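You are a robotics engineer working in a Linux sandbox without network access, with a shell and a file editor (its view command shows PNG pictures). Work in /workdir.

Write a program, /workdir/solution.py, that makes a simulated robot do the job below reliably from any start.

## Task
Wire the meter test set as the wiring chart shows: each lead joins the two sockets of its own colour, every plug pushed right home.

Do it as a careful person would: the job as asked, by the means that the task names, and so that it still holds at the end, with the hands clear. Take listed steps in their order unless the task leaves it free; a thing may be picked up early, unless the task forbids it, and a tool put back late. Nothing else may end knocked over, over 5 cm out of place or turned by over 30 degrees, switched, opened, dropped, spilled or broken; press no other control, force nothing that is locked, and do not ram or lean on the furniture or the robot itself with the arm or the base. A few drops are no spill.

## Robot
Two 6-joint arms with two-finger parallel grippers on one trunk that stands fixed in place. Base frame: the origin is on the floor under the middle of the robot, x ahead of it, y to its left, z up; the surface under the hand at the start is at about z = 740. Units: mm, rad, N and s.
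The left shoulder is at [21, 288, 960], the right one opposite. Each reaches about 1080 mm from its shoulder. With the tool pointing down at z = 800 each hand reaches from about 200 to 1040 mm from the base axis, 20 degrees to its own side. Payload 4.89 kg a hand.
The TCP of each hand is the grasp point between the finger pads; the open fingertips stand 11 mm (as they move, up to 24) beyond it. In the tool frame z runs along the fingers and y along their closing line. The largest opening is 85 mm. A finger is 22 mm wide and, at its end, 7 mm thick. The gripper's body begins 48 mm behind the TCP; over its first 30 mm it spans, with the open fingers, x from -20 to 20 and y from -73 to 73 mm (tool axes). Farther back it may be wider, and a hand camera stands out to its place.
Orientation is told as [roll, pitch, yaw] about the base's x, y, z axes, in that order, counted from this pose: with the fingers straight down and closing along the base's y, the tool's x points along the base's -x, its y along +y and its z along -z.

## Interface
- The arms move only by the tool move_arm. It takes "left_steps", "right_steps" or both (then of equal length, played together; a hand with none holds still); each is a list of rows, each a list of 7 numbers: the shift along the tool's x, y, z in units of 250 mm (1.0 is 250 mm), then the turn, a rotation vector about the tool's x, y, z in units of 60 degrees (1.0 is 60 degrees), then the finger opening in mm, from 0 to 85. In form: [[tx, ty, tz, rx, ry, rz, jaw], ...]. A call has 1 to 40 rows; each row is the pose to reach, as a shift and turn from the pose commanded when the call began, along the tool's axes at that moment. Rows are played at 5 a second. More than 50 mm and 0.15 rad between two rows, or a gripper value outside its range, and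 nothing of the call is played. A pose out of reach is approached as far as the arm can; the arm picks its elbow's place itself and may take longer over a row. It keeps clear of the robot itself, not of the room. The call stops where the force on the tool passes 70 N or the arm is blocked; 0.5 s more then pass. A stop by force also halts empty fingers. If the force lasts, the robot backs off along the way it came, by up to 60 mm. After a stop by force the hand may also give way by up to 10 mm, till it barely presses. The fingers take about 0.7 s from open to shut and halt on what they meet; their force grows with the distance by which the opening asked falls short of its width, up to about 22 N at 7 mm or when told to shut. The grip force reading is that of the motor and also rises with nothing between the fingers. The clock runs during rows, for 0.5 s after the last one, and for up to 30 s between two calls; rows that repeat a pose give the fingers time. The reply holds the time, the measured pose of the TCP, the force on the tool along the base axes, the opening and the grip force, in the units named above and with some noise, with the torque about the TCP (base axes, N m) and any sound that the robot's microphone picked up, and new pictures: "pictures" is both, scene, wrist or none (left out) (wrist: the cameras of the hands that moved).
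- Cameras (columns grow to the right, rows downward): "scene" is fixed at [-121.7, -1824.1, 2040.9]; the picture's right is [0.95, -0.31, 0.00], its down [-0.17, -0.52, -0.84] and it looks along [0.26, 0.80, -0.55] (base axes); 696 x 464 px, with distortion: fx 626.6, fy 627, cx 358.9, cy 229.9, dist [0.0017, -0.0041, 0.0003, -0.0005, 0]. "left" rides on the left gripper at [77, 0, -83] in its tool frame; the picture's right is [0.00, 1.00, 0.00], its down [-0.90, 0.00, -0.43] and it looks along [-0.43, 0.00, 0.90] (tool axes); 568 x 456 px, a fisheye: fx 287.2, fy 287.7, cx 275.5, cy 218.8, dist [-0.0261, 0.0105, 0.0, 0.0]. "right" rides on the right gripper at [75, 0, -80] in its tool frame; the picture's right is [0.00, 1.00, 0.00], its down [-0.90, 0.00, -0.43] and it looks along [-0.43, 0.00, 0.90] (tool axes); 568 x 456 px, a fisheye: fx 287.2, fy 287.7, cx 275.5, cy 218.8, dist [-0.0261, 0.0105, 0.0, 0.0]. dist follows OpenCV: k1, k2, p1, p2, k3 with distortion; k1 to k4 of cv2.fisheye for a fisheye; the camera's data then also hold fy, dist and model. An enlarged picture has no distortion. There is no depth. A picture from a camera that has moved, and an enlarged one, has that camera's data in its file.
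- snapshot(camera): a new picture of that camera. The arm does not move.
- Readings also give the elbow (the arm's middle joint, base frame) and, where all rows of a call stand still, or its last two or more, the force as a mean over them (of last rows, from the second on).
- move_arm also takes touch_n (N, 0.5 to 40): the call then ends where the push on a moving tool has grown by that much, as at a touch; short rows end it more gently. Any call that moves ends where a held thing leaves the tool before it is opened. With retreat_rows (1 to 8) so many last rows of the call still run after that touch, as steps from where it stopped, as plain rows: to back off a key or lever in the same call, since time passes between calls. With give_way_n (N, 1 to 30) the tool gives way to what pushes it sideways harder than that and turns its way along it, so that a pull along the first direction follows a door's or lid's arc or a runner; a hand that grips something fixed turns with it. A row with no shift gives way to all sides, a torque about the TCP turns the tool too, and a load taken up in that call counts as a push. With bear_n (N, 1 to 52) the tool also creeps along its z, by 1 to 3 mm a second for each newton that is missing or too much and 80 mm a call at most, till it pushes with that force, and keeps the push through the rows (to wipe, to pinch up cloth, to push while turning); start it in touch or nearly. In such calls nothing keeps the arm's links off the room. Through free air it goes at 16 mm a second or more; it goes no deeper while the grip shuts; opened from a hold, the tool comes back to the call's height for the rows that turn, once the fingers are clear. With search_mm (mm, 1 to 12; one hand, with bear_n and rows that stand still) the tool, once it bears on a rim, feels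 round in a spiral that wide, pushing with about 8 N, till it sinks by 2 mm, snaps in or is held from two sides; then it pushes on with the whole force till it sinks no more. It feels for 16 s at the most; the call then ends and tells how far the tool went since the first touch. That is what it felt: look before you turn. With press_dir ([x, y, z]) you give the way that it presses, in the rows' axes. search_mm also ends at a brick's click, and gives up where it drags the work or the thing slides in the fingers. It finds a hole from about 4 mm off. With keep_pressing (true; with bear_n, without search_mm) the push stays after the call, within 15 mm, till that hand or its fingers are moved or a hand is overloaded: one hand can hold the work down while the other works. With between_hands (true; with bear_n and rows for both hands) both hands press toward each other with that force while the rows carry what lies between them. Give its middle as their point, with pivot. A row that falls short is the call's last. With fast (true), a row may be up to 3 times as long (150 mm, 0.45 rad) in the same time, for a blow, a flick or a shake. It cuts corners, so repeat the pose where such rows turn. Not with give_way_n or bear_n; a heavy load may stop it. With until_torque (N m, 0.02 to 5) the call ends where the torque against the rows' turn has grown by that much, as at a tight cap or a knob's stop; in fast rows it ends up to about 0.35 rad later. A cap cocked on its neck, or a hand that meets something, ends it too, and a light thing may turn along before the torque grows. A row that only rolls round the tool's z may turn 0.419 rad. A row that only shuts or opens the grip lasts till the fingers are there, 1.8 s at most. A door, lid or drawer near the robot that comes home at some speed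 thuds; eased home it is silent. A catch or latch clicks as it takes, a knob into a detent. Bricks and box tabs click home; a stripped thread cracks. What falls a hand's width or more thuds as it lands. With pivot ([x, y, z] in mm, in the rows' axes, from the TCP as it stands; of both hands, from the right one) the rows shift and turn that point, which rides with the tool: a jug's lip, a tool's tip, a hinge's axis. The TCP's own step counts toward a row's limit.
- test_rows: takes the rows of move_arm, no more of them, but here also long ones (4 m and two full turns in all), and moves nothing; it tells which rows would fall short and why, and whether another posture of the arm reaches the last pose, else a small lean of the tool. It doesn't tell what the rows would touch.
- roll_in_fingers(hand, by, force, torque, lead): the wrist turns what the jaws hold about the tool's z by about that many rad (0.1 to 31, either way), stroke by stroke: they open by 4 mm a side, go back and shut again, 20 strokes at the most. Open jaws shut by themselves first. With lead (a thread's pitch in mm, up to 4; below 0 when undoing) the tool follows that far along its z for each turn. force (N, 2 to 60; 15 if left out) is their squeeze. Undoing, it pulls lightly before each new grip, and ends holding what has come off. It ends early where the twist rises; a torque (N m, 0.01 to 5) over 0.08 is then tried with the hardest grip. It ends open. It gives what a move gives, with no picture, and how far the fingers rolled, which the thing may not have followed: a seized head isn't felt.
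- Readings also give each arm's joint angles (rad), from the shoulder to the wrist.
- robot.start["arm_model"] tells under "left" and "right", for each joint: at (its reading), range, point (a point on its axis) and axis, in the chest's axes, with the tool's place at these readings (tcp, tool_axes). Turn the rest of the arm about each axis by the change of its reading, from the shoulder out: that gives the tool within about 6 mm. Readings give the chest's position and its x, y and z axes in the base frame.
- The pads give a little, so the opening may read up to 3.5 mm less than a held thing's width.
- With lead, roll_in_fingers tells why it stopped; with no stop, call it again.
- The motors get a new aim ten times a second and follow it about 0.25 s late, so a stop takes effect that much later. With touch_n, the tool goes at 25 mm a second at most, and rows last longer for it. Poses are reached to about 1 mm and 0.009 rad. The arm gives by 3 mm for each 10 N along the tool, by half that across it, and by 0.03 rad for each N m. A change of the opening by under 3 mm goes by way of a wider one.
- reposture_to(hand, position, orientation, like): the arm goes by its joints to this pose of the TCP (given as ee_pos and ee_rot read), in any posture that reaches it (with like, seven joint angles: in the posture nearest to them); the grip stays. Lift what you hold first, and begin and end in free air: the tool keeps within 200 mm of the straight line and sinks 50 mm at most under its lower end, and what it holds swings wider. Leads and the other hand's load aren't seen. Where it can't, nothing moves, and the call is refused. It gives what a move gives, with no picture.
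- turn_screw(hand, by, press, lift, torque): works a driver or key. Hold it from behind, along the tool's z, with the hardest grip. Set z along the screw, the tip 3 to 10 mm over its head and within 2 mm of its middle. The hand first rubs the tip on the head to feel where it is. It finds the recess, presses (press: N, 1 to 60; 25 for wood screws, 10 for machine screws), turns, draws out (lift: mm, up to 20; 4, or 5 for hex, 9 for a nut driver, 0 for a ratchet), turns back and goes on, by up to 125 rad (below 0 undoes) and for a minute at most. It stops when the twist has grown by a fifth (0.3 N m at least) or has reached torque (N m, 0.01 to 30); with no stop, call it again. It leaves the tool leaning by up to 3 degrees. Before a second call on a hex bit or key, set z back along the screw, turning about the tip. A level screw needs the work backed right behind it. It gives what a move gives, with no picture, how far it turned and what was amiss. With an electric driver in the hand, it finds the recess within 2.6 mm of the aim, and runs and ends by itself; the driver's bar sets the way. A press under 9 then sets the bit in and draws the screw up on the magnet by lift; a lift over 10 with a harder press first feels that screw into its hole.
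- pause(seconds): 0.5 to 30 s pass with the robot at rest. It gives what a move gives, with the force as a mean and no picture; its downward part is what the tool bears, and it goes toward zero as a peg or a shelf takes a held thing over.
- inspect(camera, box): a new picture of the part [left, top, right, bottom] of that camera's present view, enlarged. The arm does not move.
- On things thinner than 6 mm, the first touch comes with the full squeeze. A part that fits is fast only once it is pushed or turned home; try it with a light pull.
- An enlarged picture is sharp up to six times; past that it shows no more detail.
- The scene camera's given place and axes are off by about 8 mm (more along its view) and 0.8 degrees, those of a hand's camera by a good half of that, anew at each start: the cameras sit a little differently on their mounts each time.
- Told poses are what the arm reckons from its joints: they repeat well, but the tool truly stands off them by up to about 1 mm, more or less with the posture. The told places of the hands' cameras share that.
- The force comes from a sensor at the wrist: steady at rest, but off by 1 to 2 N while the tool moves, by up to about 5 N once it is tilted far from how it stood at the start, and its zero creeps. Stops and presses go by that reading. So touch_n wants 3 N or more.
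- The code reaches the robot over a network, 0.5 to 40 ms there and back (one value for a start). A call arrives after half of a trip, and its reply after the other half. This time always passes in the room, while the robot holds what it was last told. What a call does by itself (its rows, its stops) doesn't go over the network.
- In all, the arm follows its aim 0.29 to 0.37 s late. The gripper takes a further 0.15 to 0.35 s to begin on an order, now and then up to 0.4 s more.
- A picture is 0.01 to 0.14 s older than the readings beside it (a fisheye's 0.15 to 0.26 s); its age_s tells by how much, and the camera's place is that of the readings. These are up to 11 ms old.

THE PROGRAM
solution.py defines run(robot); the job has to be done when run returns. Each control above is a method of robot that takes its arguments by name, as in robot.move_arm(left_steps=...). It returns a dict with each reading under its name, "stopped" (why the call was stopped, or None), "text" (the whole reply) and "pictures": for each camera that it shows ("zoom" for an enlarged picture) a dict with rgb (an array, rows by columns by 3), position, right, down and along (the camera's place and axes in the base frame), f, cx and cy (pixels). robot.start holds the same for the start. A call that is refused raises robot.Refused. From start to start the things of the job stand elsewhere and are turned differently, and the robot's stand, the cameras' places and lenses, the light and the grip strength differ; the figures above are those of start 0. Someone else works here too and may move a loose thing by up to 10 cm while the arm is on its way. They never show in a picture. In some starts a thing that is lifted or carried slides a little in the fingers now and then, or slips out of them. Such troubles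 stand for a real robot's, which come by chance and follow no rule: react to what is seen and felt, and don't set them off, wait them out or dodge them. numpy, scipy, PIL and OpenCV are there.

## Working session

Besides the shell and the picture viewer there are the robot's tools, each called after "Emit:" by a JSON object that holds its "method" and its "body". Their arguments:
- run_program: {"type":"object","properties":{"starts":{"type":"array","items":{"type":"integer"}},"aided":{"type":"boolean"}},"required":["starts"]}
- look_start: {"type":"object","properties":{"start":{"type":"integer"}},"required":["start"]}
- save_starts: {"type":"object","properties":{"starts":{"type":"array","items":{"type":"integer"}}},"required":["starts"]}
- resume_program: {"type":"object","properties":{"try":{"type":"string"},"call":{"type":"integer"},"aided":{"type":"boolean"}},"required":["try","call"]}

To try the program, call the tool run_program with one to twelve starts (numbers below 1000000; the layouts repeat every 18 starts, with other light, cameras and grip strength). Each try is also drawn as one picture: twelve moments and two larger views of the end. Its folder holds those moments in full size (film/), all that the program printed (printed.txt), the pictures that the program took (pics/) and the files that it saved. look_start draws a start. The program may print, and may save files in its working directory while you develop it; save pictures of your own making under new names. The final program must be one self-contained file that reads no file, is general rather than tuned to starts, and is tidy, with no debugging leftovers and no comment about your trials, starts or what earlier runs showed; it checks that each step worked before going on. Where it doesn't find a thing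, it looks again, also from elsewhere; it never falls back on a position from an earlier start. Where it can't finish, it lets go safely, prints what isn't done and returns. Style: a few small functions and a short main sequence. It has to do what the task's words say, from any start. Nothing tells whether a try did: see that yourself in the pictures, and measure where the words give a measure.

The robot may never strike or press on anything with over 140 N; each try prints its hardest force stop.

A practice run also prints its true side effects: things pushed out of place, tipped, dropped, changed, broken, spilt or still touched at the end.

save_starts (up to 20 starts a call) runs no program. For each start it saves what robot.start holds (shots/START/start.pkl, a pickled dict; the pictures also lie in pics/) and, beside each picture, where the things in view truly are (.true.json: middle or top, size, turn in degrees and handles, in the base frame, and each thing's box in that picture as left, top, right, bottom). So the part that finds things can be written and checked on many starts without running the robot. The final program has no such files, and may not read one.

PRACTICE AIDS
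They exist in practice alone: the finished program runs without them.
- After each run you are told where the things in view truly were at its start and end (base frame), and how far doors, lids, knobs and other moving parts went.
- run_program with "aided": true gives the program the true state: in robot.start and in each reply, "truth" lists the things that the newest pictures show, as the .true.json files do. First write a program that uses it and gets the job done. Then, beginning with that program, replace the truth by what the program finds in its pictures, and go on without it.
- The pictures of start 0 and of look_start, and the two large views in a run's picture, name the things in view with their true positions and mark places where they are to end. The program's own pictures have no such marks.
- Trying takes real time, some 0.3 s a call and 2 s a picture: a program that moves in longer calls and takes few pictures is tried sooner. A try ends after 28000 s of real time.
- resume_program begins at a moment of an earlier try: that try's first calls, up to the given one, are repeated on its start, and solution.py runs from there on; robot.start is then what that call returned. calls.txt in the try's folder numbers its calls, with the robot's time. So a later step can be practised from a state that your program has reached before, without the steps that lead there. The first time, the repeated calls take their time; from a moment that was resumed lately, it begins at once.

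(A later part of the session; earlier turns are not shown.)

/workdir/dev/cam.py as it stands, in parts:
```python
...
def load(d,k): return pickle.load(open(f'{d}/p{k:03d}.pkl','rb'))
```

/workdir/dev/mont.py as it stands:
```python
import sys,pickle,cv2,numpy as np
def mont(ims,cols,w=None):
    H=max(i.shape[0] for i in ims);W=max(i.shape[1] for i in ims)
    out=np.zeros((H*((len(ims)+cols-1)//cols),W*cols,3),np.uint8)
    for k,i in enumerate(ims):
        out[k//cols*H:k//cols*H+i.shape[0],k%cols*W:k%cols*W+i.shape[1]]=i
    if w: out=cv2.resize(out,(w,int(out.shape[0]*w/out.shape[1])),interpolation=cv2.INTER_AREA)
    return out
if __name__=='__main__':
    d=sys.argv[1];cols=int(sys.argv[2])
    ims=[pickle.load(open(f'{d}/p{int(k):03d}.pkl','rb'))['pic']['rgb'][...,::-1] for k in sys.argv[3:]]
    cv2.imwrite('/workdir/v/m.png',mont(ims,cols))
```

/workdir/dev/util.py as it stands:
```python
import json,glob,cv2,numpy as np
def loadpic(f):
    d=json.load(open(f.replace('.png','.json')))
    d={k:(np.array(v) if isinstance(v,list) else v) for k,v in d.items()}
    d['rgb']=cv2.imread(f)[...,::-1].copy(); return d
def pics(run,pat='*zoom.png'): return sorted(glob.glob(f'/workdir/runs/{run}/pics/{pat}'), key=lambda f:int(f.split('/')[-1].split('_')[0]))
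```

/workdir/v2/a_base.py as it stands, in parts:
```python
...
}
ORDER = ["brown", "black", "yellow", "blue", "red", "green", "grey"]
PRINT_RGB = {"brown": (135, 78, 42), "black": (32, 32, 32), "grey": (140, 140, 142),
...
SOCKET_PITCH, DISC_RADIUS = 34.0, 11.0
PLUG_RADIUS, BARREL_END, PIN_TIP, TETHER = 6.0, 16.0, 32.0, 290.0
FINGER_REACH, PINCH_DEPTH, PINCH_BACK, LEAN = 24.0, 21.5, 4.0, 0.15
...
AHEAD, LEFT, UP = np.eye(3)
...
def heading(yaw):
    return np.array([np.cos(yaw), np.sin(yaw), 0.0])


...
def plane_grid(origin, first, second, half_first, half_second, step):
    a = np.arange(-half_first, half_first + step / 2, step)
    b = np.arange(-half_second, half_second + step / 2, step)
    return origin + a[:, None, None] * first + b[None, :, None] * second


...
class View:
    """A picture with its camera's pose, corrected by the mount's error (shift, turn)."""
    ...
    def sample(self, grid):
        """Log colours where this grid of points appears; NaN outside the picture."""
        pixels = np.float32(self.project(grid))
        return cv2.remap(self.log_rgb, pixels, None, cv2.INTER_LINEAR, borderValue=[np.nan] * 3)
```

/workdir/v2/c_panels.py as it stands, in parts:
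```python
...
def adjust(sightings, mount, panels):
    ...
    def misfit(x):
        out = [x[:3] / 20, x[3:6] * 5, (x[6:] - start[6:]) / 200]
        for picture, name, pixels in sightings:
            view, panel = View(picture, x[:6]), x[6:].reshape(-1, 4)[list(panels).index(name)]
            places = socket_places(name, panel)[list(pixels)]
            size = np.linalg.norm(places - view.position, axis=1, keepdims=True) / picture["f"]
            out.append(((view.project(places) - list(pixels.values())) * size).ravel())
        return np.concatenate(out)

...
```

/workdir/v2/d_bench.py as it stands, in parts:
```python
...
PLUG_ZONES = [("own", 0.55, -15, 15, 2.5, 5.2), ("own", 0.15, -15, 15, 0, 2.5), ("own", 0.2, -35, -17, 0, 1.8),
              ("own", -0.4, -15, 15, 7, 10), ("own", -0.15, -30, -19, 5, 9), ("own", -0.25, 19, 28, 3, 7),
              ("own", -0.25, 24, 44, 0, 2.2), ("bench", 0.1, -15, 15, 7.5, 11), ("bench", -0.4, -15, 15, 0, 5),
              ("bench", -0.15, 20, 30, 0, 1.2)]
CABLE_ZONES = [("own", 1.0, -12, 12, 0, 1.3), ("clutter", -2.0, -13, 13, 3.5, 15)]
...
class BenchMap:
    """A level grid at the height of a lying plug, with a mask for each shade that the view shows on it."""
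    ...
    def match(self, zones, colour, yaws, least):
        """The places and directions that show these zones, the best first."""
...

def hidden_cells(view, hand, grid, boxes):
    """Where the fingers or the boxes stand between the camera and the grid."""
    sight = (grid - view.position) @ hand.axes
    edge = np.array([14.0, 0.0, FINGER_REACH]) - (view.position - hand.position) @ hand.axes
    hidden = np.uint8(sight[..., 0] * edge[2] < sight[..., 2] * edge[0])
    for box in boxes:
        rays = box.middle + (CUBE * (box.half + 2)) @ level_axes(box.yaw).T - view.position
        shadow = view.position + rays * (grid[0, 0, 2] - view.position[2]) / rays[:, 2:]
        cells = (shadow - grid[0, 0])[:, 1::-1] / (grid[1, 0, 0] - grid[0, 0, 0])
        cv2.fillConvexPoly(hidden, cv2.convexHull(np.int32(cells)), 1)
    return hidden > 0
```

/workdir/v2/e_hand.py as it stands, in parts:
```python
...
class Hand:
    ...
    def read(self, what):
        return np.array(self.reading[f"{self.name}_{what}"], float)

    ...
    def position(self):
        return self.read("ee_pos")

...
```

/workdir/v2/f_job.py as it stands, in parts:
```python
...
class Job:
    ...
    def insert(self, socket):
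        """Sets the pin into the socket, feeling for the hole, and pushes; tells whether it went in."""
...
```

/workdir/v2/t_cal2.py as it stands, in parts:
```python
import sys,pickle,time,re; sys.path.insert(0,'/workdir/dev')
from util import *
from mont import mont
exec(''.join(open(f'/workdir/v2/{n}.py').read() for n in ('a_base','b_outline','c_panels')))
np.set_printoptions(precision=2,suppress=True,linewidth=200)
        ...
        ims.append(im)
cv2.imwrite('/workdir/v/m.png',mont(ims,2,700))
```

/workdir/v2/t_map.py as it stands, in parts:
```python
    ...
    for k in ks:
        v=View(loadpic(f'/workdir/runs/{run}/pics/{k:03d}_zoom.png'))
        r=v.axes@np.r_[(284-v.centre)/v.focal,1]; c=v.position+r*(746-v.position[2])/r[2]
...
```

```bash
cd /workdir; cp solution.py v2/keep_011.py; python3 dev/sm.py 011_start1 011_start2 011_start3 011_start6 011_start7 011_start8 | cut -c1-420
```

```text
== 011_start1 misfit ['0.04', '0.08'] n 18 minpanel 0.55 minheld 0.5 mingapscore 0.51 snaps 14
   last gaps 0.0 -0.4 0.3 -0.1 -0.1 0.5 -0.2 0.4 -0.1 0.0 0.0 0.1 -0.1 -0.4 0.1 -0.2
   BLACK 0 t179 c96 S l 69 [(0.67, 466, 69, 110)] S l 372 [] S r -307 [] | H l (0.86) room [ 7.5 19.5] DRAG l [565.3 -76. ] (0.96, ([554.3, -71.5])) [T] down -0.1 open 12 set down [459.2 242. ] [T] [T] 
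   BLACK 1 t228 c117 S l 69 [(0.85, 448, 214, 10)] | H l (0.87) room [19.5 19.5] [T] down -0.2 open 21 held 0.67 [ 1.1 0.1 -0. ] p0 -> source panel 0.73 [-0.1 0.3 -0.1] held 0.66 [ 1.3 -0.5 -0.8] p-0 [snap] search [18.3 -0.2 -1.7] True roll 0.00 panel 0.84 [ 0.3 -0.4 -0.1] gap 0.56 -0.2 
   BLUE 0 t350 c181 S r 46 [] S l 372 [(0.94, 542, 300, 80), (0.87, 583, 296, 80)] | H l (0.90) room [14.5 7.5] DRAG l [578.6 216.1] (0.99, ([578.6, 211.6])) [T] down 0.4 open 12 set down [467.5 209.9] 
   BLUE 1 t384 c198 S l 372 [(0.93, 540, 302, 80), (0.75, 553, 230, 10), (0.48, 529, 164, 340)] | H l (0.99) room [19.5 19. ] [T] down -1.1 open 21 held 0.73 [ 0.4 -1.2 -0.6] p0 -> source panel 0.70 [-0.6 0.2 -0.4] held 0.69 [ 0.4 0.6 -0. ] p0 [snap] search [19.6 0. 0.5] True roll -0.15 panel 0.80 [ 0.5 -0.1 0.4] gap 0.71 -0.3 
   BLUE 0 t425 c219 S l 301 [(0.84, 632, 282, 10)] | H l (0.92) room [14.5 7.5] DRAG l [575.1 270.6] (0.86, ([575.1, 270.6])) [T] down -0.1 open 12 set down [469.1 142.6] 
   BLUE 1 t452 c233 S l 301 [(0.90, 527, 159, 29), (0.61, 531, 120, 239)] | H l (0.98) room [19.5 12.5] [T] down 0.3 open 18 held 0.50 [ 5.7 0.1 -1.6] p-0 -> meter panel 0.55 [ 0.5 0.8 -0. ] held 0.64 [ 5.7 0.1 -1.8] p-0 [snap] search [19.5 -0.1 -0.4] True roll 0.00 panel 0.76 [ 0. -0.3 -0. ] gap 0.71 -0.4 
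   RED 0 t488 c254 S l 160 [(0.96, 453, 271, 130), (0.89, 483, 256, 110)] | H l (0.92) room [10. 19.5] DRAG l [497.7 216.1] (0.97, ([499.2, 216.6])) [T] down 0.0 open 12 set down [471.6 5.5] 
   RED 1 t520 c269 S l 160 [(0.99, 453, 58, 130), (0.97, 443, 14, 170), (0.49, 510, 5, 0)] | H l (0.99) room [19.5 19.5] [T] down -0.1 open 21 held 0.75 [-0.8 -1.1 -0.8] p1 -> meter panel 0.78 [-0.3 0.2 0. ] held 0.68 [ 0. 1.2 -1.1] p0 [snap] search [17.1 -0.3 -0.5] True roll 0.00 panel 0.84 [ 0. -0.2 0. ] gap 0.63 -0.4 
   GREY 0 t751 c385 S r - .. gap 0.57 -0.6  g0.4 PRESS 15 g-0.0 g0.0 g-0.4 g0.3 PRESS 15 g-0.1 g-0.1 g0.5 PRESS 15 g-0.2 g0.4 PRESS 15 g-0.1 g0.0 g0.0 g0.1 g-0.1 g-0.4 g0.1 g-0.2 
== 011_start2 misfit ['0.08', '0.12'] n 17 minpanel 0.61 minheld 0.56 mingapscore 0.46 snaps 14
   last gaps -0.3 -0.2 -0.0 -0.1 -0.2 0.1 -0.4 0.1 0.0 -0.2 -0.4 -0.7 -0.5 -0.1 0.1 0.1
   BLACK 0 t171 c96 S l -31 [(0.71, 363, -27, 100)] S l 265 [] S r -414 [] | H l (0.81) room [ 7.5 19.5] DRAG r [380.3 -88.4] (1.00, ([ 383.3, -107.4])) [T] down -0.3 open 12 set down [396.5 31.6] 
   BLACK 1 t211 c117 S r -31 [(0.84, 333, 66, 180)] | H l (0.92) room [19.5 19.5] [T] down 0.2 open 21 held 0.71 [-0.2 0.2 -0.8] p1 -> source panel 0.75 [-0.2 -0.2 -0.1] held 0.69 [ 0.9 -0.4 -0.1] p1 [snap] search [20.2 -0.2 -0.4] True roll 0.00 panel 0.84 [ 0.3 -0.1 0. ] gap 0.62 -0.5 
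   YELLOW 0 t258 c139 S l 65 [(0.83, 295, 81, 100), (0.78, 291, 44, 100)] | H r (0.87) room [ 7.5 19.5] DRAG r [295.3 15.1] (1.00, ([295.3, -4.9])) [T] down -0.4 open 12 set down [ 396.7 -145.1] 
   YELLOW 1 t288 c154 S r 65 [(0.99, 302, 58, 110), (0.88, 387, -76, 70)] | H r (0.93) room [7.5 7.5] [T] down 2.0 open 15 held 0.58 [ 2.3 0.5 -1.9] p6 -> meter panel 0.78 [-0. 1.2 0. ] held 0.56 [ 3.1 -0.4 -2. ] p6 [snap] search [19.3 -0.2 -0.4] True roll 0.00 panel 0.81 [ 0.4 0. -0.1] gap 0.61 -0.3 
   BLUE 0 t368 c196 S r -48 [] S l 266 [(0.99, 470, 302, 100), (0.98, 509, 311, 100)] | H l (0.98) room [19.5 19.5] [T] down 0.1 open 21 [thud] no plug, jaw 0.0 
   BLUE 1 t393 c210 S l 266 [(0.98, 509, 312, 100), (0.97, 469, 312, 100)] | H l (0.99) room [19.5 19.5] [T] down 0.0 open 21 held 0.69 [ 0.8 -0.3 -0.2] p0 -> source panel 0.71 [ 0.1 -0.3 0.1] held 0.70 [ 1.5 0.2 -0. ] p0 [snap] search [19.3 0.2 -0.2] True roll -0.30 panel 0.81 [0.5 0.1 0. ] gap 0.67 -0.3 
== 011_start3 misfit ['0.09', '0.10'] n 14 minpanel 0.55 minheld 0.58 mingapscore 0.50 snaps 14
   last gaps -0.4 -0.7 -0.2 -0.2 -0.7 -0.3 -0.3 -0.2 0.1 -0.4 -0.2 -0.4 -0.3 -0.3 -0.5 -0.2
   RED 0 t409 c226 S l 15 .. gap 0.58 0.6 P RESS 15 g-0.5 
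== 011_start6 misfit ['0.05', '0.05'] n 14 minpanel 0.56 minheld 0.56 mingapscore 0.52 snaps 14
   last gaps -0.4 -0.3 -0.1 -0.5 -0.3 -0.1 0.0 0.0 -0.2 0.8 -0.3 -0.2 -0.5 -0.3 -0.6 -0.7
   GREY 0 t614 c319 S r - .. gap 0.62 -0.4  g-0.3 g-0.1 g-0.5 g-0.3 g-0.1 g0.0 g0.0 g-0.2 g0.8 PRESS 15 g-0.3 g-0.2 g-0.5 g-0.3 g-0.6 g-0.7 
== 011_start7 misfit ['0.06', '0.06'] n 15 minpanel 0.58 minheld 0.6 mingapscore 0.49 snaps 14
   last gaps -0.6 -0.4 -0.2 -0.0 -0.4 -0.3 -0.3 0.1 0.1 -0.3 -0.2 -0.3 -0.2 -0.4 -0.4 -0.4
   BLUE 0 t307 c172 S r -125 [] S r -421 [] S l 258 [(0.92, 472, 184, 59), (0.92, 443, 204, 59)] | H l (0.93) room [19.5 7.5] DRAG l [456.9 155. ] (0.83, ([458.4, 160. ])) [T] down 0.6 open 12 set down [380. 200.9] 
   BLUE 1 t340 c191 S l 258 [(0.90, 443, 206, 59), (0.89, 386, 229, 100)] | H l (0.96) room [ 7.5 13. ] [T] down 2.5 open 15 held 0.72 [-1.3 0.1 -2. ] p2 -> source panel 0.74 [-0.4 -0.2 0.1] held 0.69 [-2.1 0.2 -2. ] p2 [snap] search [19.4 1.1 -1.4] True roll 0.00 panel 0.80 [ 0.4 0. -0.3] gap 0.70 -0.5 
== 011_start8 misfit ['0.06', '0.04'] n 14 minpanel 0.63 minheld 0.56 mingapscore 0.56 snaps 14
   last gaps -0.5 -0.5 -0.4 -0.2 -0.4 -0.7 -0.3 0.3 -0.1 -0.3 -0.0 -0.4 -0.4 -0.3 -0.4 -0.5
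```

```bash
cd /workdir && python3 dev/sm.py 011_start4 011_start9 | cut -c1-520
```

```text
== 011_start4 misfit ['0.10', '0.03'] n 29 minpanel 0.12 minheld 0.59 mingapscore 0.26 snaps 15
   last gaps -0.6 -0.3 -0.3 -0.5 -0.3 -0.5 0.4 -0.3 -0.2 0.0 -0.2 -0.2 -0.3 -0.4 -0.5 -0.3
   BLACK 0 t194 c101 S r 123 [(0.76, 541, 139, 59)] | H l (0.82) room [19.5 12.5] DRAG l [510.7 83.3] (0.95, ([509.2, 82.3])) [T] down 0.7 open 12 set down [551.3 211.6] 
   BLACK 1 t225 c116 S l 123 [(0.64, 571, 277, 70)] S l 419 [(0.62, 571, 276, 70)] S r -260 [] | H l (0.83) room [19.5 19.5] [T] down 0.5 open 21 held 0.75 [-1. 0.4 1.5] p1 -> source panel 0.73 [-0.1 -0.3 0.2] held 0.72 [-2.3 -0.3 1.6] p1 [snap] search [19.9 -0.2 -0.9] True roll 0.00 panel 0.84 [ 0. -0.1 -0. ] gap 0.62 -0.6 
   BLUE 0 t365 c190 S r 39 [] S l 374 [(0.88, 631, 281, 70), (0.57, 661, 250, 260)] | H l (0.92) room [19.5 14. ] DRAG l [596.7 211.2] (1.00, ([596.2, 211.7])) [T] down -0.3 open 12 set down [548.2 403.7] [T] 
   BLUE 1 t399 c207 S l 374 [(0.90, 648, 327, 40), (0.48, 670, 265, 70), (0.46, 637, 204, 59)] | H l (0.99) room [19.5 19.5] [T] down -0.4 open 21 held 0.74 [0.6 0.6 1.2] p0 -> source panel 0.69 [ 0.8 0.4 -0.4] held 0.71 [-0. -0.6 1.8] p0 [snap] search [19.2 -0.7 -0.6] True roll 0.00 panel 0.80 [-0.8 -0.9 0.4] gap 0.75 -0.5 
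   BLUE 0 t437 c228 S l 329 [(0.58, 670, 265, 59)] S l 44 [(0.47, 649, 227, 70)] S r -305 [] DRAG l [622.8 207.2] (1.00, ([621.8, 213.7])) [T] down 0.7 open 12 set down [546.2 132.8] [T] 
   BLUE 1 t471 c246 S l 329 [(0.85, 671, 265, 70)] DRAG l [671.8 210.2] (1.00, ([673.8, 221.7])) [T] down 0.7 open 12 set down [545.5 141. ] [T] 
   BLUE 2 t490 c258 S l 329 [(0.92, 671, 264, 70)] DRAG l [678.8 211.2] (1.00, ([675.3, 222.2])) [T] down 0.5 open 12 set down [545.4 132.2] [T] 
   BLUE 3 t509 c270 S l 329 [(0.92, 671, 265, 70)] S l 30 [] S r -319 [] DRAG l [625.8 214.2] (0.88, ([625.8, 220.2])) [T] down 0.6 open 12 set down [546. 130.1] [T] 
   BLUE 4 t542 c288 S l 329 [(0.83, 672, 264, 70)] S l 423 [(0.52, 656, 230, 239), (0.50, 672, 263, 70)] S l 93 [(0.97, 673, 267, 70), (0.51, 660, 239, 239)] S r -256 [] DRAG l [642.8 191.9] (1.00, ([624.3, 165.4])) [T] down 0.6 open 12 set down [545.7 96.5] [T] 
   BLUE 5 t582 c308 S l 93 [(0.71, 648, 211, 59)] S l 347 [(0.66, 647, 207, 59), (0.50, 608, 153, 230)] S r -332 [] DRAG l [624.8 170.9] (0.90, ([620.8, 165.9])) [T] down 1.0 open 12 set down [538.3 68.4] [T] 
   BLUE 6 t618 c326 [pop] S l 93 [(0.94, 600, 135, 29)] S l 347 [] S r -332 [] | H l (1.00) room [19.5 19.5] [T] down 0.5 open 21 held 0.78 [0.3 0.5 2.3] p1 -> meter panel 0.22 None set down [528.4 62.2] panel 0.39 [12.9 -0.7 3.2] gap 0.28 None 
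   BLUE 7 t666 c350 S l 137 [(0.92, 533, 60, 0)] S l 423 [] S r -256 [] | H l (0.99) room [19.5 19.5] [T] down -0.5 open 21 held 0.72 [ 0.9 -0.5 2.6] p1 -> meter panel 0.30 None set down [541.4 104. ] panel 0.38 [-1.5 -1.2 0.2] gap 0.27 None 
   BLUE 8 t714 c374 S l 60 [(1.00, 551, 98, 10)] S l 358 [] S r -321 [] DRAG l [511.2 92.9] (1.00, ([513.7, 92.4])) [T] down 0.7 open 12 set down [546.1 18.2] 
   RED 0 t749 c392 S l 60 [] S l 372 [(0.94, 516, 285, 80), (0.92, 476, 289, 80)] | H l (1.00) room [19.5 19.5] [T] down 0.5 open 21 held 0.74 [1. 0.5 1.1] p1 -> meter panel 0.12 None set down [463.9 160.7] panel 0.90 [-21.7 -2.4 0. ] gap 0.26 None 
   RED 1 t797 c413 S l 258 [(0.94, 461, 284, 110), (0.94, 468, 165, 350)] | H l (0.96) room [19.5 19.5] [T] down -0.6 open 21 held 0.71 [ 0.8 -0.3 2.1] p1 -> meter panel 0.79 [ 0.1 0. -0. ] held 0.69 [ 0.9 -0. 1.5] p1 [snap] search [18.3 -0.1 -0.4] True roll 0.00 panel 0.86 [ 0.1 -0. -0.1] gap 0.65 -0.4 
   RED 0 t835 c434 S l 166 [(0.79, 480, 284, 100), (0.46, 597, 24, 170)] | H r (0.97) room [19.5 7.5] DRAG l [496.6 214. ] (1.00, ([496.1, 214. ])) [T] down 0.8 open 12 set down [504.6 -46.9] 
   RED 1 t879 c451 S l 166 [(1.00, 490, 27, 100)] | H r (1.00) room [19.5 19.5] [T] down -0.2 open 21 held 0.66 [ 3.8 -0.7 -1.9] p1 -> load panel 0.63 [-0. 0.1 0.1] held 0.59 [ 3.1 0.9 -1.3] p1 search [15.6 0.6 -0.3] False roll 0.00 [snap] panel 0.76 [-0.1 -0.2 0. ] gap 0.57 0.5 PRESS 15 g-0.5 
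   GREY 0 t1075 c553 S r -205 [(0.91, 589, -258, 280)] | H l (0.92) room [19.5 19.5] [T] down 0.4 open 21 held 0.70 [-0.2 -1. 1.5] p1 -> source panel 0.63 [-2.1 -5.8 3.4] held 0.66 [-0.2 1.2 1.2] p1 [snap] search [19.6 -0.2 -0.7] True roll 0.00 panel 0.73 [-0.2 -0. -0. ] gap 0.60 -0.7 g-0.2 g0.4 PRESS 15 g-0.4 g-0.5 g0.9 PRESS 15 g-0.2 gNone g0.2 gNone g-0.2 g-0.2 g-0.3 g-0.3 g-0.5 g-0.4 g-0.4 
   BLACK 0 t1174 c618 S r 2 [(0.62, 656, 65, 340)] S r -310 [] S l 369 [] | H l (0.77) DRAG l [606.1 87.6] (0.99, ([598.6, 92.1])) [T] down 0.7 open 12 set down [473.5 168.8] 
   BLACK 1 t1210 c637 S l 2 [(0.65, 535, 137, 350)] S r -264 [] S l 415 [] | H l (0.90) room [19.5 19.5] [T] down 0.1 open 21 held 0.75 [-0.6 -0. 2.1] p1 -> meter panel 0.73 [0.1 0.3 0.1] held 0.69 [-0.3 0. 1.7] p1 [snap] search [18. -0.3 -1. ] True roll 0.00 panel 0.78 [-0.1 -0.4 -0.1] gap 0.61 -0.4 
   BLUE 0 t1260 c664 S l  .. gap 0.75 -0.6  g-0.3 g-0.3 g-0.5 g-0.3 g-0.5 g0.4 PRESS 15 g-0.3 g-0.2 g0.0 g-0.2 g-0.2 g-0.3 g-0.4 g-0.5 g-0.3 
== 011_start9 misfit ['0.07', '0.11'] n 22 minpanel 0.61 minheld 0.52 mingapscore 0.48 snaps 14
   last gaps -0.6 9.0 7.1 0.0 -0.4 0.7 -0.2 0.6 -0.3 0.0 -0.1 -0.3 -0.6 -0.4 -0.4 -0.6
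   BLUE 0 t337 c184 S l 236 [(0.79, 622, 233, 80)] | H l (0.86) room [19.5 7.5] DRAG l [607.9 163.5] (1.00, ([602.9, 136. ])) [T] down -0.9 open 12 set down [521.3 55.3] [T] 
   BLUE 1 t361 c198 S l 236 [(0.68, 614, 197, 90)] S l 356 [(0.69, 614, 196, 90)] S l 26 [(0.71, 614, 196, 90)] S r -323 [] | H r (0.78) room [7.5 7.5] [T] down 12.1 open 15 no plug, jaw 1.6 set down [503.4 80.7] [T] [T] 
   BLUE 2 t398 c218 S r 26 [(0.65, 614, 193, 90)] S l 273 [(0.59, 614, 195, 90)] S r -406 [] DRAG l [598.5 135.9] (1.00, ([601.5, 134.9])) [T] down -0.2 open 12 set down [500.6 82.5] [T] 
   BLUE 3 t434 c237 S l 26 [(0.69, 613, 194, 90)] S l 297 [(0.61, 612, 196, 90)] S r -382 [] | H r (0.79) room [7.5 7.5] DRAG l [598.9 139.9] (0.99, ([601.4, 136.4])) [T] down -0.2 open 12 set down [498.9 82.5] [T] 
   BLUE 4 t472 c257 S l 26 [(0.68, 613, 194, 90)] S l 360 [(0.61, 612, 196, 90)] S r -319 [] | H r (0.80) room [7.5 7.5] [T] down 9.8 open 15 no plug, jaw 2.3 set down [497.4 80.7] [T] [T] 
   BLUE 5 t504 c275 S r 26 [(0.67, 615, 196, 90)] S l 284 [(0.75, 615, 198, 90), (0.46, 608, 95, 260)] S r -395 [] DRAG l [613.5 148.3] (0.80, ([614. , 160.8])) [T] down 4.9 open 12 set down [496.9 80.1] [T] 
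   BLUE 6 t544 c294 S l 284 [(0.73, 608, 200, 110)] S l -45 [(0.51, 623, 147, 100)] S r -395 [] | H r (0.75) room [ 7.5 10. ] DRAG l [622.9 146.3] (1.00, ([620.4, 158.3])) [T] down 0.0 open 12 set down [516.1 80.3] [T] [T] 
   BLUE 7 t589 c314 S l 284 [(0.82, 561, 159, 130)] S l 30 [(0.79, 559, 159, 130)] S r -319 [] | H r (0.90) room [19.5 19.5] [T] down 0.3 open 21 held 0.52 [-1. -1. -4.] p-3 -> meter panel 0.62 [-0.4 -0.1 -0.1] held 0.67 [-3.6 1.2 -1.3] p1 [snap] search [19.4 0.8 -0.2] True roll 0.15 panel 0.74 [ 0.3 0.2 -0. ] gap 0.63 -0.8 
   GREY 0 t877 c459 S r -268 [(0.82, 593, -324, 270), (0.49, 602, -69, 29)] DRAG r [ 586.9 -257.4] (1.00, ([ 586.4, -250.4])) [T] down -0.6 open 12 set down [517.9 -61.5] 
   GREY 1 t906 c472 S r -268 [(0.88, 528, -130, 280)] | H l (0.93) room [19.5 19.5] [T] down -0.3 open 21 held 0.71 [-0.5 -0.8 1.1] p0 -> source panel 0.67 [-1.6 -1.9 1.3] held 0.65 [0.3 1.1 1. ] p0 [snap] search [20.2 0.6 -0.9] True roll 0.00 panel 0.76 [0.4 0.2 0.1] gap 0.59 -0.7 g0.6 PRESS 15 g-0.5 g0.5 PRESS 15 g-0.6 g-0.6 g9.0 PRESS 15 g7.1 PRESS 18 g0.0 g-0.4 g0.7 PRESS 15 g-0.2 g0.6 PRESS 15 g-0.3 g0.0 g-0.1 g-0.3 g-0.6 g-0.4 g-0.4 g-0.6 
```

```bash
cd /workdir && ls runs/011_start4/pics/*.png | xargs -n1 basename | tr '\n' ' ' | sed 's/_zoom.png//g' | cut -c1-900; cat > dev/top.py <<'EOF'
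"""top-down rectified views of survey pictures: top.py RUN cx cy half cols n1 n2 ..."""
import sys,pickle,glob; sys.path.insert(0,'/workdir/dev')
from util import *
exec(open('/workdir/v2/a_base.py').read())
run=sys.argv[1]; cx,cy,half,cols=map(int,sys.argv[2:6]); ims=[]
st=pickle.load(open(sorted(glob.glob(f'/workdir/runs/{run}/state*.pkl'))[0],'rb'))
fs={int(f.split('/')[-1].split('_')[0]):f for f in pics(run)}
for n in map(int,sys.argv[6:]):
    n=min(k for k in fs if k>=n); p=loadpic(fs[n]); best=None
    cam=json.load(open(fs[n].replace('.png','.json')))
    side=0 if cam.get('camera',cam.get('of','left'))=='left' else 1
    v=View(p,st['hands'][side]['mount'])
    g=plane_grid(np.array([cx,cy,746.]),-AHEAD,-LEFT,half,half,half/240)
    im=np.uint8(np.clip(np.nan_to_num(np.exp(v.sample(g))-20),0,255))[...,::-1].copy()
    for x in range(0,1000,50):
        r=int((cx+half-x)/(half/240)); cv2.putText(im,str(x),(0,r+4),0,0.35,(255,255,255),1)
    for y in range(-600,600,50):
        c=int((cy+half-y)/(half/240)); cv2.putText(im,str(y),(c-10,478),0,0.35,(255,255,255),1)
    cv2.putText(im,str(n),(30,20),0,0.7,(0,255,255),2); ims.append(im)
while len(ims)%cols: ims.append(ims[0]*0)
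cv2.imwrite('/workdir/v/m.png',np.vstack([np.hstack(ims[i:i+cols]) for i in range(0,len(ims),cols)]))
EOF
echo; cat runs/011_start4/pics/193_zoom.json 2>/dev/null | head -c 600; python3 dev/top.py 011_start4 600 220 190 3 190 193 207 228 246 270 288 308 326
```

```text
000_left.png 000_right.png 000_scene.png 001 004_left.png 007 009 012 014 017 019 022 026 028 031 033 036 038 041 043 046 054 057 059 068 070 074 083 085 088 095 098 100 104 106 114 116 119 126 128 132 134 146 148 152 155 163 165 167 174 176 178 180 183 190 192 195 201 203 207 214 217 219 226 228 231 233 235 246 249 256 258 260 267 269 271 274 278 288 290 301 303 314 316 319 322 333 335 337 340 344 354 356 360 363 373 375 379 382 389 391 397 399 401 404 407 414 417 422 424 426 429 432 443 445 447 454 457 463 465 467 474 477 479 485 487 490 493 505 508 515 518 520 526 533 535 537 540 542 550 552 554 560 562 564 571 573 576 582 584 586 589 591 598 600 602 609 611 614 621 623 625 631 633 635 643 645 647 654 656 658 660 662 664 666 668 670 672 675 677 679 682 685 687 697 700 703 705 712 714 716 723 725 727 734 736 738 744 746 748 750 752 754 756 763 765 768 770 772 774 776 778 781 
```

View /workdir/v/m.png

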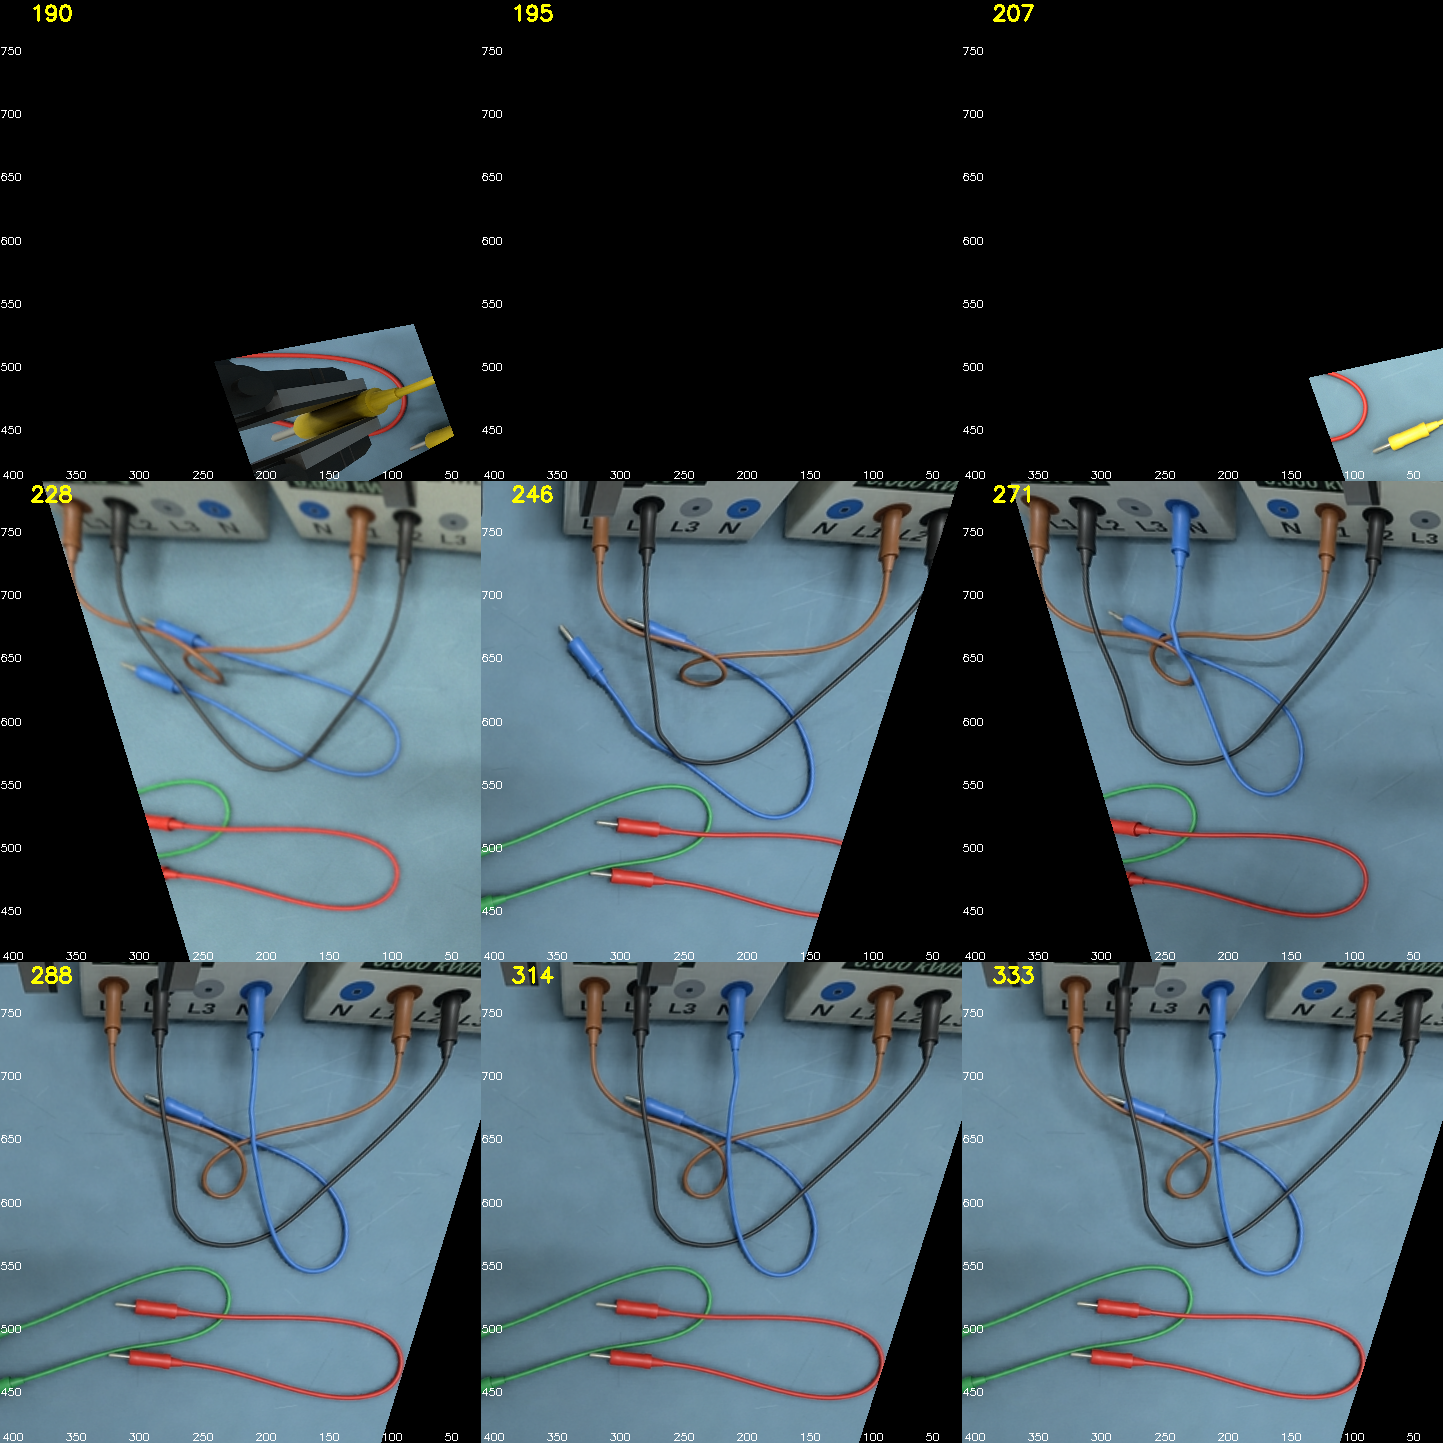

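```bash
cd /workdir && cat > dev/surv.py <<'EOF'
"""lists survey pictures (camera high up): number, camera y"""
import sys; sys.path.insert(0,'/workdir/dev')
from util import *
for f in pics(sys.argv[1]):
    d=json.load(open(f.replace('.png','.json')))
    if 1100<d['position'][2]<1200: print(f.split('/')[-1].split('_')[0]+':%d'%d['position'][1],end=' ')
print()
EOF
python3 dev/surv.py 011_start9; python3 dev/surv.py 011_start4; cat runs/011_start9/pics/001_zoom.json | head -c 400
```

```text
043:-17 070:19 097:19 121:21 145:23 169:0 194:-13 197:312 220:238 236:237 238:357 240:27 243:-322 257:27 261:275 264:-406 278:28 280:298 283:-382 299:28 301:362 305:-318 319:26 322:284 325:-395 339:284 341:-45 344:-394 360:284 362:30 366:-318 389:159 391:312 413:198 436:20 440:312 462:131 485:54 488:312 491:-367 513:-268 526:-266 
043:44 070:-9 098:72 100:375 104:-304 128:123 146:124 148:421 152:-259 176:279 178:375 180:45 203:72 228:40 231:374 246:375 269:330 271:45 274:-304 288:329 301:329 314:329 316:31 319:-318 333:329 335:424 337:94 340:-255 354:95 356:347 360:-331 373:94 375:347 379:-331 399:137 401:423 404:-256 424:61 426:358 429:-321 443:61 445:373 465:258 487:167 505:167 535:27 537:-304 540:374 562:189 584:108 586:371 589:-308 611:-206 677:3 679:-310 682:370 697:1 700:-263 703:415 725:137 
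{"position": [442.1, -818.3, 1381.5], "right": [0.9894, -0.1453, 0.0], "down": [-0.0871, -0.5933, -0.8002], "along": [0.1163, 0.7918, -0.5997], "f": 1681.8, "cx": 149.3, "cy": 353.3, "age_s": 0.062}
```

View /workdir/runs/011_start2/pics/001_zoom.png

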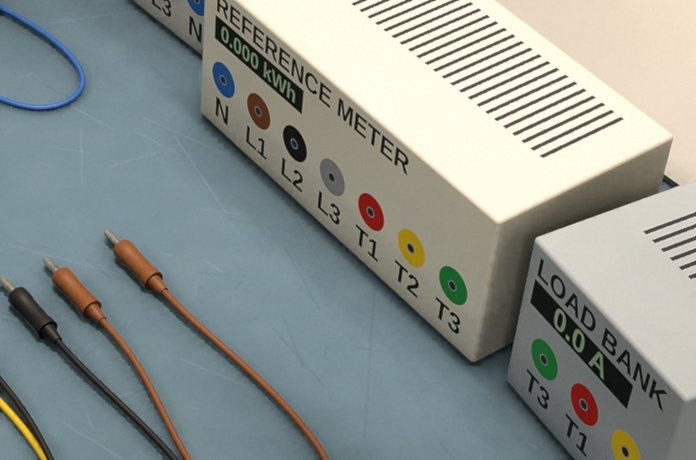

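```bash
cd /workdir && python3 dev/top.py 011_start9 600 170 170 3 197 220 236 278 319 360 && cp v/m.png v/t9.png && python3 -c "
import cv2,sys; sys.path.insert(0,'dev')
from mont import mont
cv2.imwrite('v/m.png',mont([cv2.imread(f'runs/011_start{k}/pics/001_zoom.png') for k in (1,3,4,6,7,8,9)],4,1200))"
```

```text
(no output)
```

View /workdir/v/t9.png

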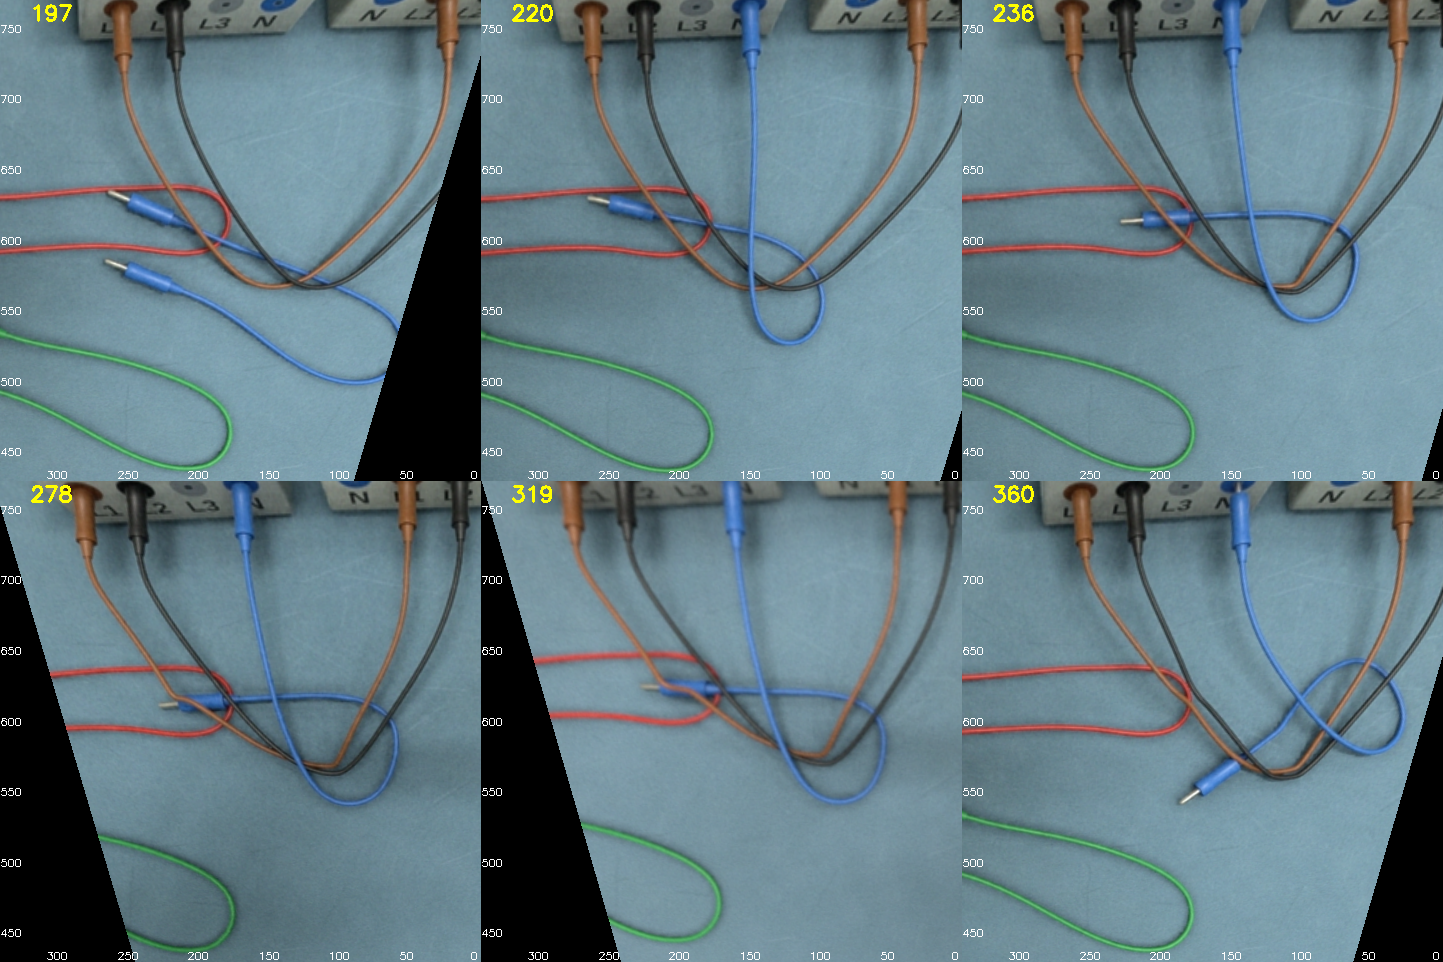

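View /workdir/v/m.png

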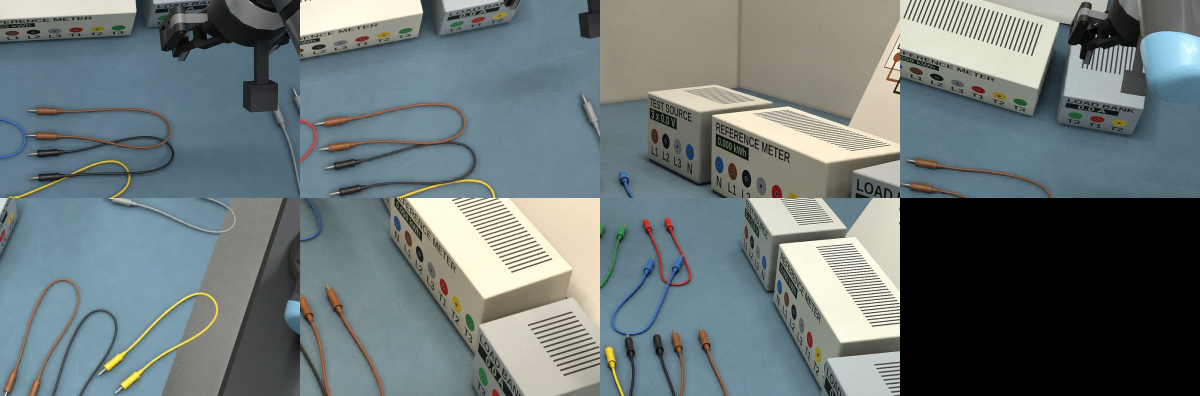

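```bash
cd /workdir && python3 - <<'EOF'
def rep(a,b,cnt=1):
    global s
    assert s.count(a)==cnt,(a,s.count(a))
    s=s.replace(a,b)
p='v2/a_base.py'; s=open(p).read()
rep('ORDER = ["brown", "black", "yellow", "blue", "red", "green", "grey"]','# Leads that lie where the others will hang go first.\nORDER = ["blue", "brown", "black", "yellow", "red", "green", "grey"]')
rep("PLUG_RADIUS, BARREL_END, PIN_TIP, TETHER = 6.0, 16.0, 32.0, 290.0","PLUG_RADIUS, BOOT_END, BARREL_END, PIN_TIP, CABLE_LENGTH = 6.0, -26.0, 16.0, 32.0, 380.0")
open(p,'w').write(s)

p='v2/d_bench.py'; s=open(p).read()
rep('''def hidden_cells(''','''def tail_misfit(plug, spot):
    """How badly a spot of cable fits the evenly bent stretch just behind this plug."""
    x, y, _ = plug.place + heading(plug.yaw) * BOOT_END - spot.place
    bend = np.arctan2(y, x) - plug.yaw
    return abs(np.hypot(x, y) - 30) + 100 * (1 - np.cos(bend)) + 150 * abs(np.sin(plug.yaw + 2 * bend - spot.yaw))


def hidden_cells(''')
open(p,'w').write(s)
EOF
cat > v2/t_drag.py <<'EOF'
import sys,pickle,glob,types; sys.path.insert(0,'/workdir/dev')
from util import *
exec(''.join(open(f'/workdir/v2/{n}.py').read() for n in ('a_base','b_outline','c_panels','d_bench')))
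ims=[]
for a in sys.argv[1:]:
    run,n,side,colour=a.split(':'); n=int(n); side=int(side)
    st=pickle.load(open(sorted(glob.glob(f'/workdir/runs/{run}/state*.pkl'))[0],'rb'))['hands'][side]
    v=View(loadpic(f'/workdir/runs/{run}/pics/{n:03d}_zoom.png'),st['mount'])
    mid=np.r_[st['panels']['meter'][0]-170,v.position[1],746.]
    g=plane_grid(mid,AHEAD,LEFT,185,210,1.0)
    hid=g[...,0]>st['panels']['meter'][0]-35
    b=BenchMap(v,g,hid)
    plugs=b.match(PLUG_ZONES,colour,np.radians(np.arange(0,360,10)),0.45)
    spots=b.match(CABLE_ZONES,colour,np.radians(np.arange(0,180,10)),0.4)
    im=np.uint8(np.clip(np.nan_to_num(np.exp(v.sample(g))-20),0,255))[...,::-1].copy()
    P=lambda p:(int(p[1]-g[0,0,1]),int(p[0]-g[0,0,0]))
    if plugs:
        pl=plugs[0]; cv2.arrowedLine(im,P(pl.place),P(pl.place+heading(pl.yaw)*30),(255,255,255),1)
        spots.sort(key=lambda s:tail_misfit(pl,s)-60*s.score)
        for k,s in enumerate(spots[:3]):
            cv2.line(im,P(s.place-heading(s.yaw)*10),P(s.place+heading(s.yaw)*10),(255,0,255),2); cv2.putText(im,'%d:%.2f'%(k,s.score),P(s.place),0,0.4,(0,255,255),1)
    ims.append(im)
while len(ims)%3: ims.append(ims[0]*0)
cv2.imwrite('/workdir/v/m.png',np.vstack([np.hstack(ims[i:i+3]) for i in range(0,len(ims),3)]))
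EOF
python3 v2/t_drag.py 011_start4:269:0:blue 011_start4:288:0:blue 011_start4:354:0:blue 011_start9:220:0:blue 011_start9:236:0:blue 011_start9:280:0:blue
```

```text
(no output)
```

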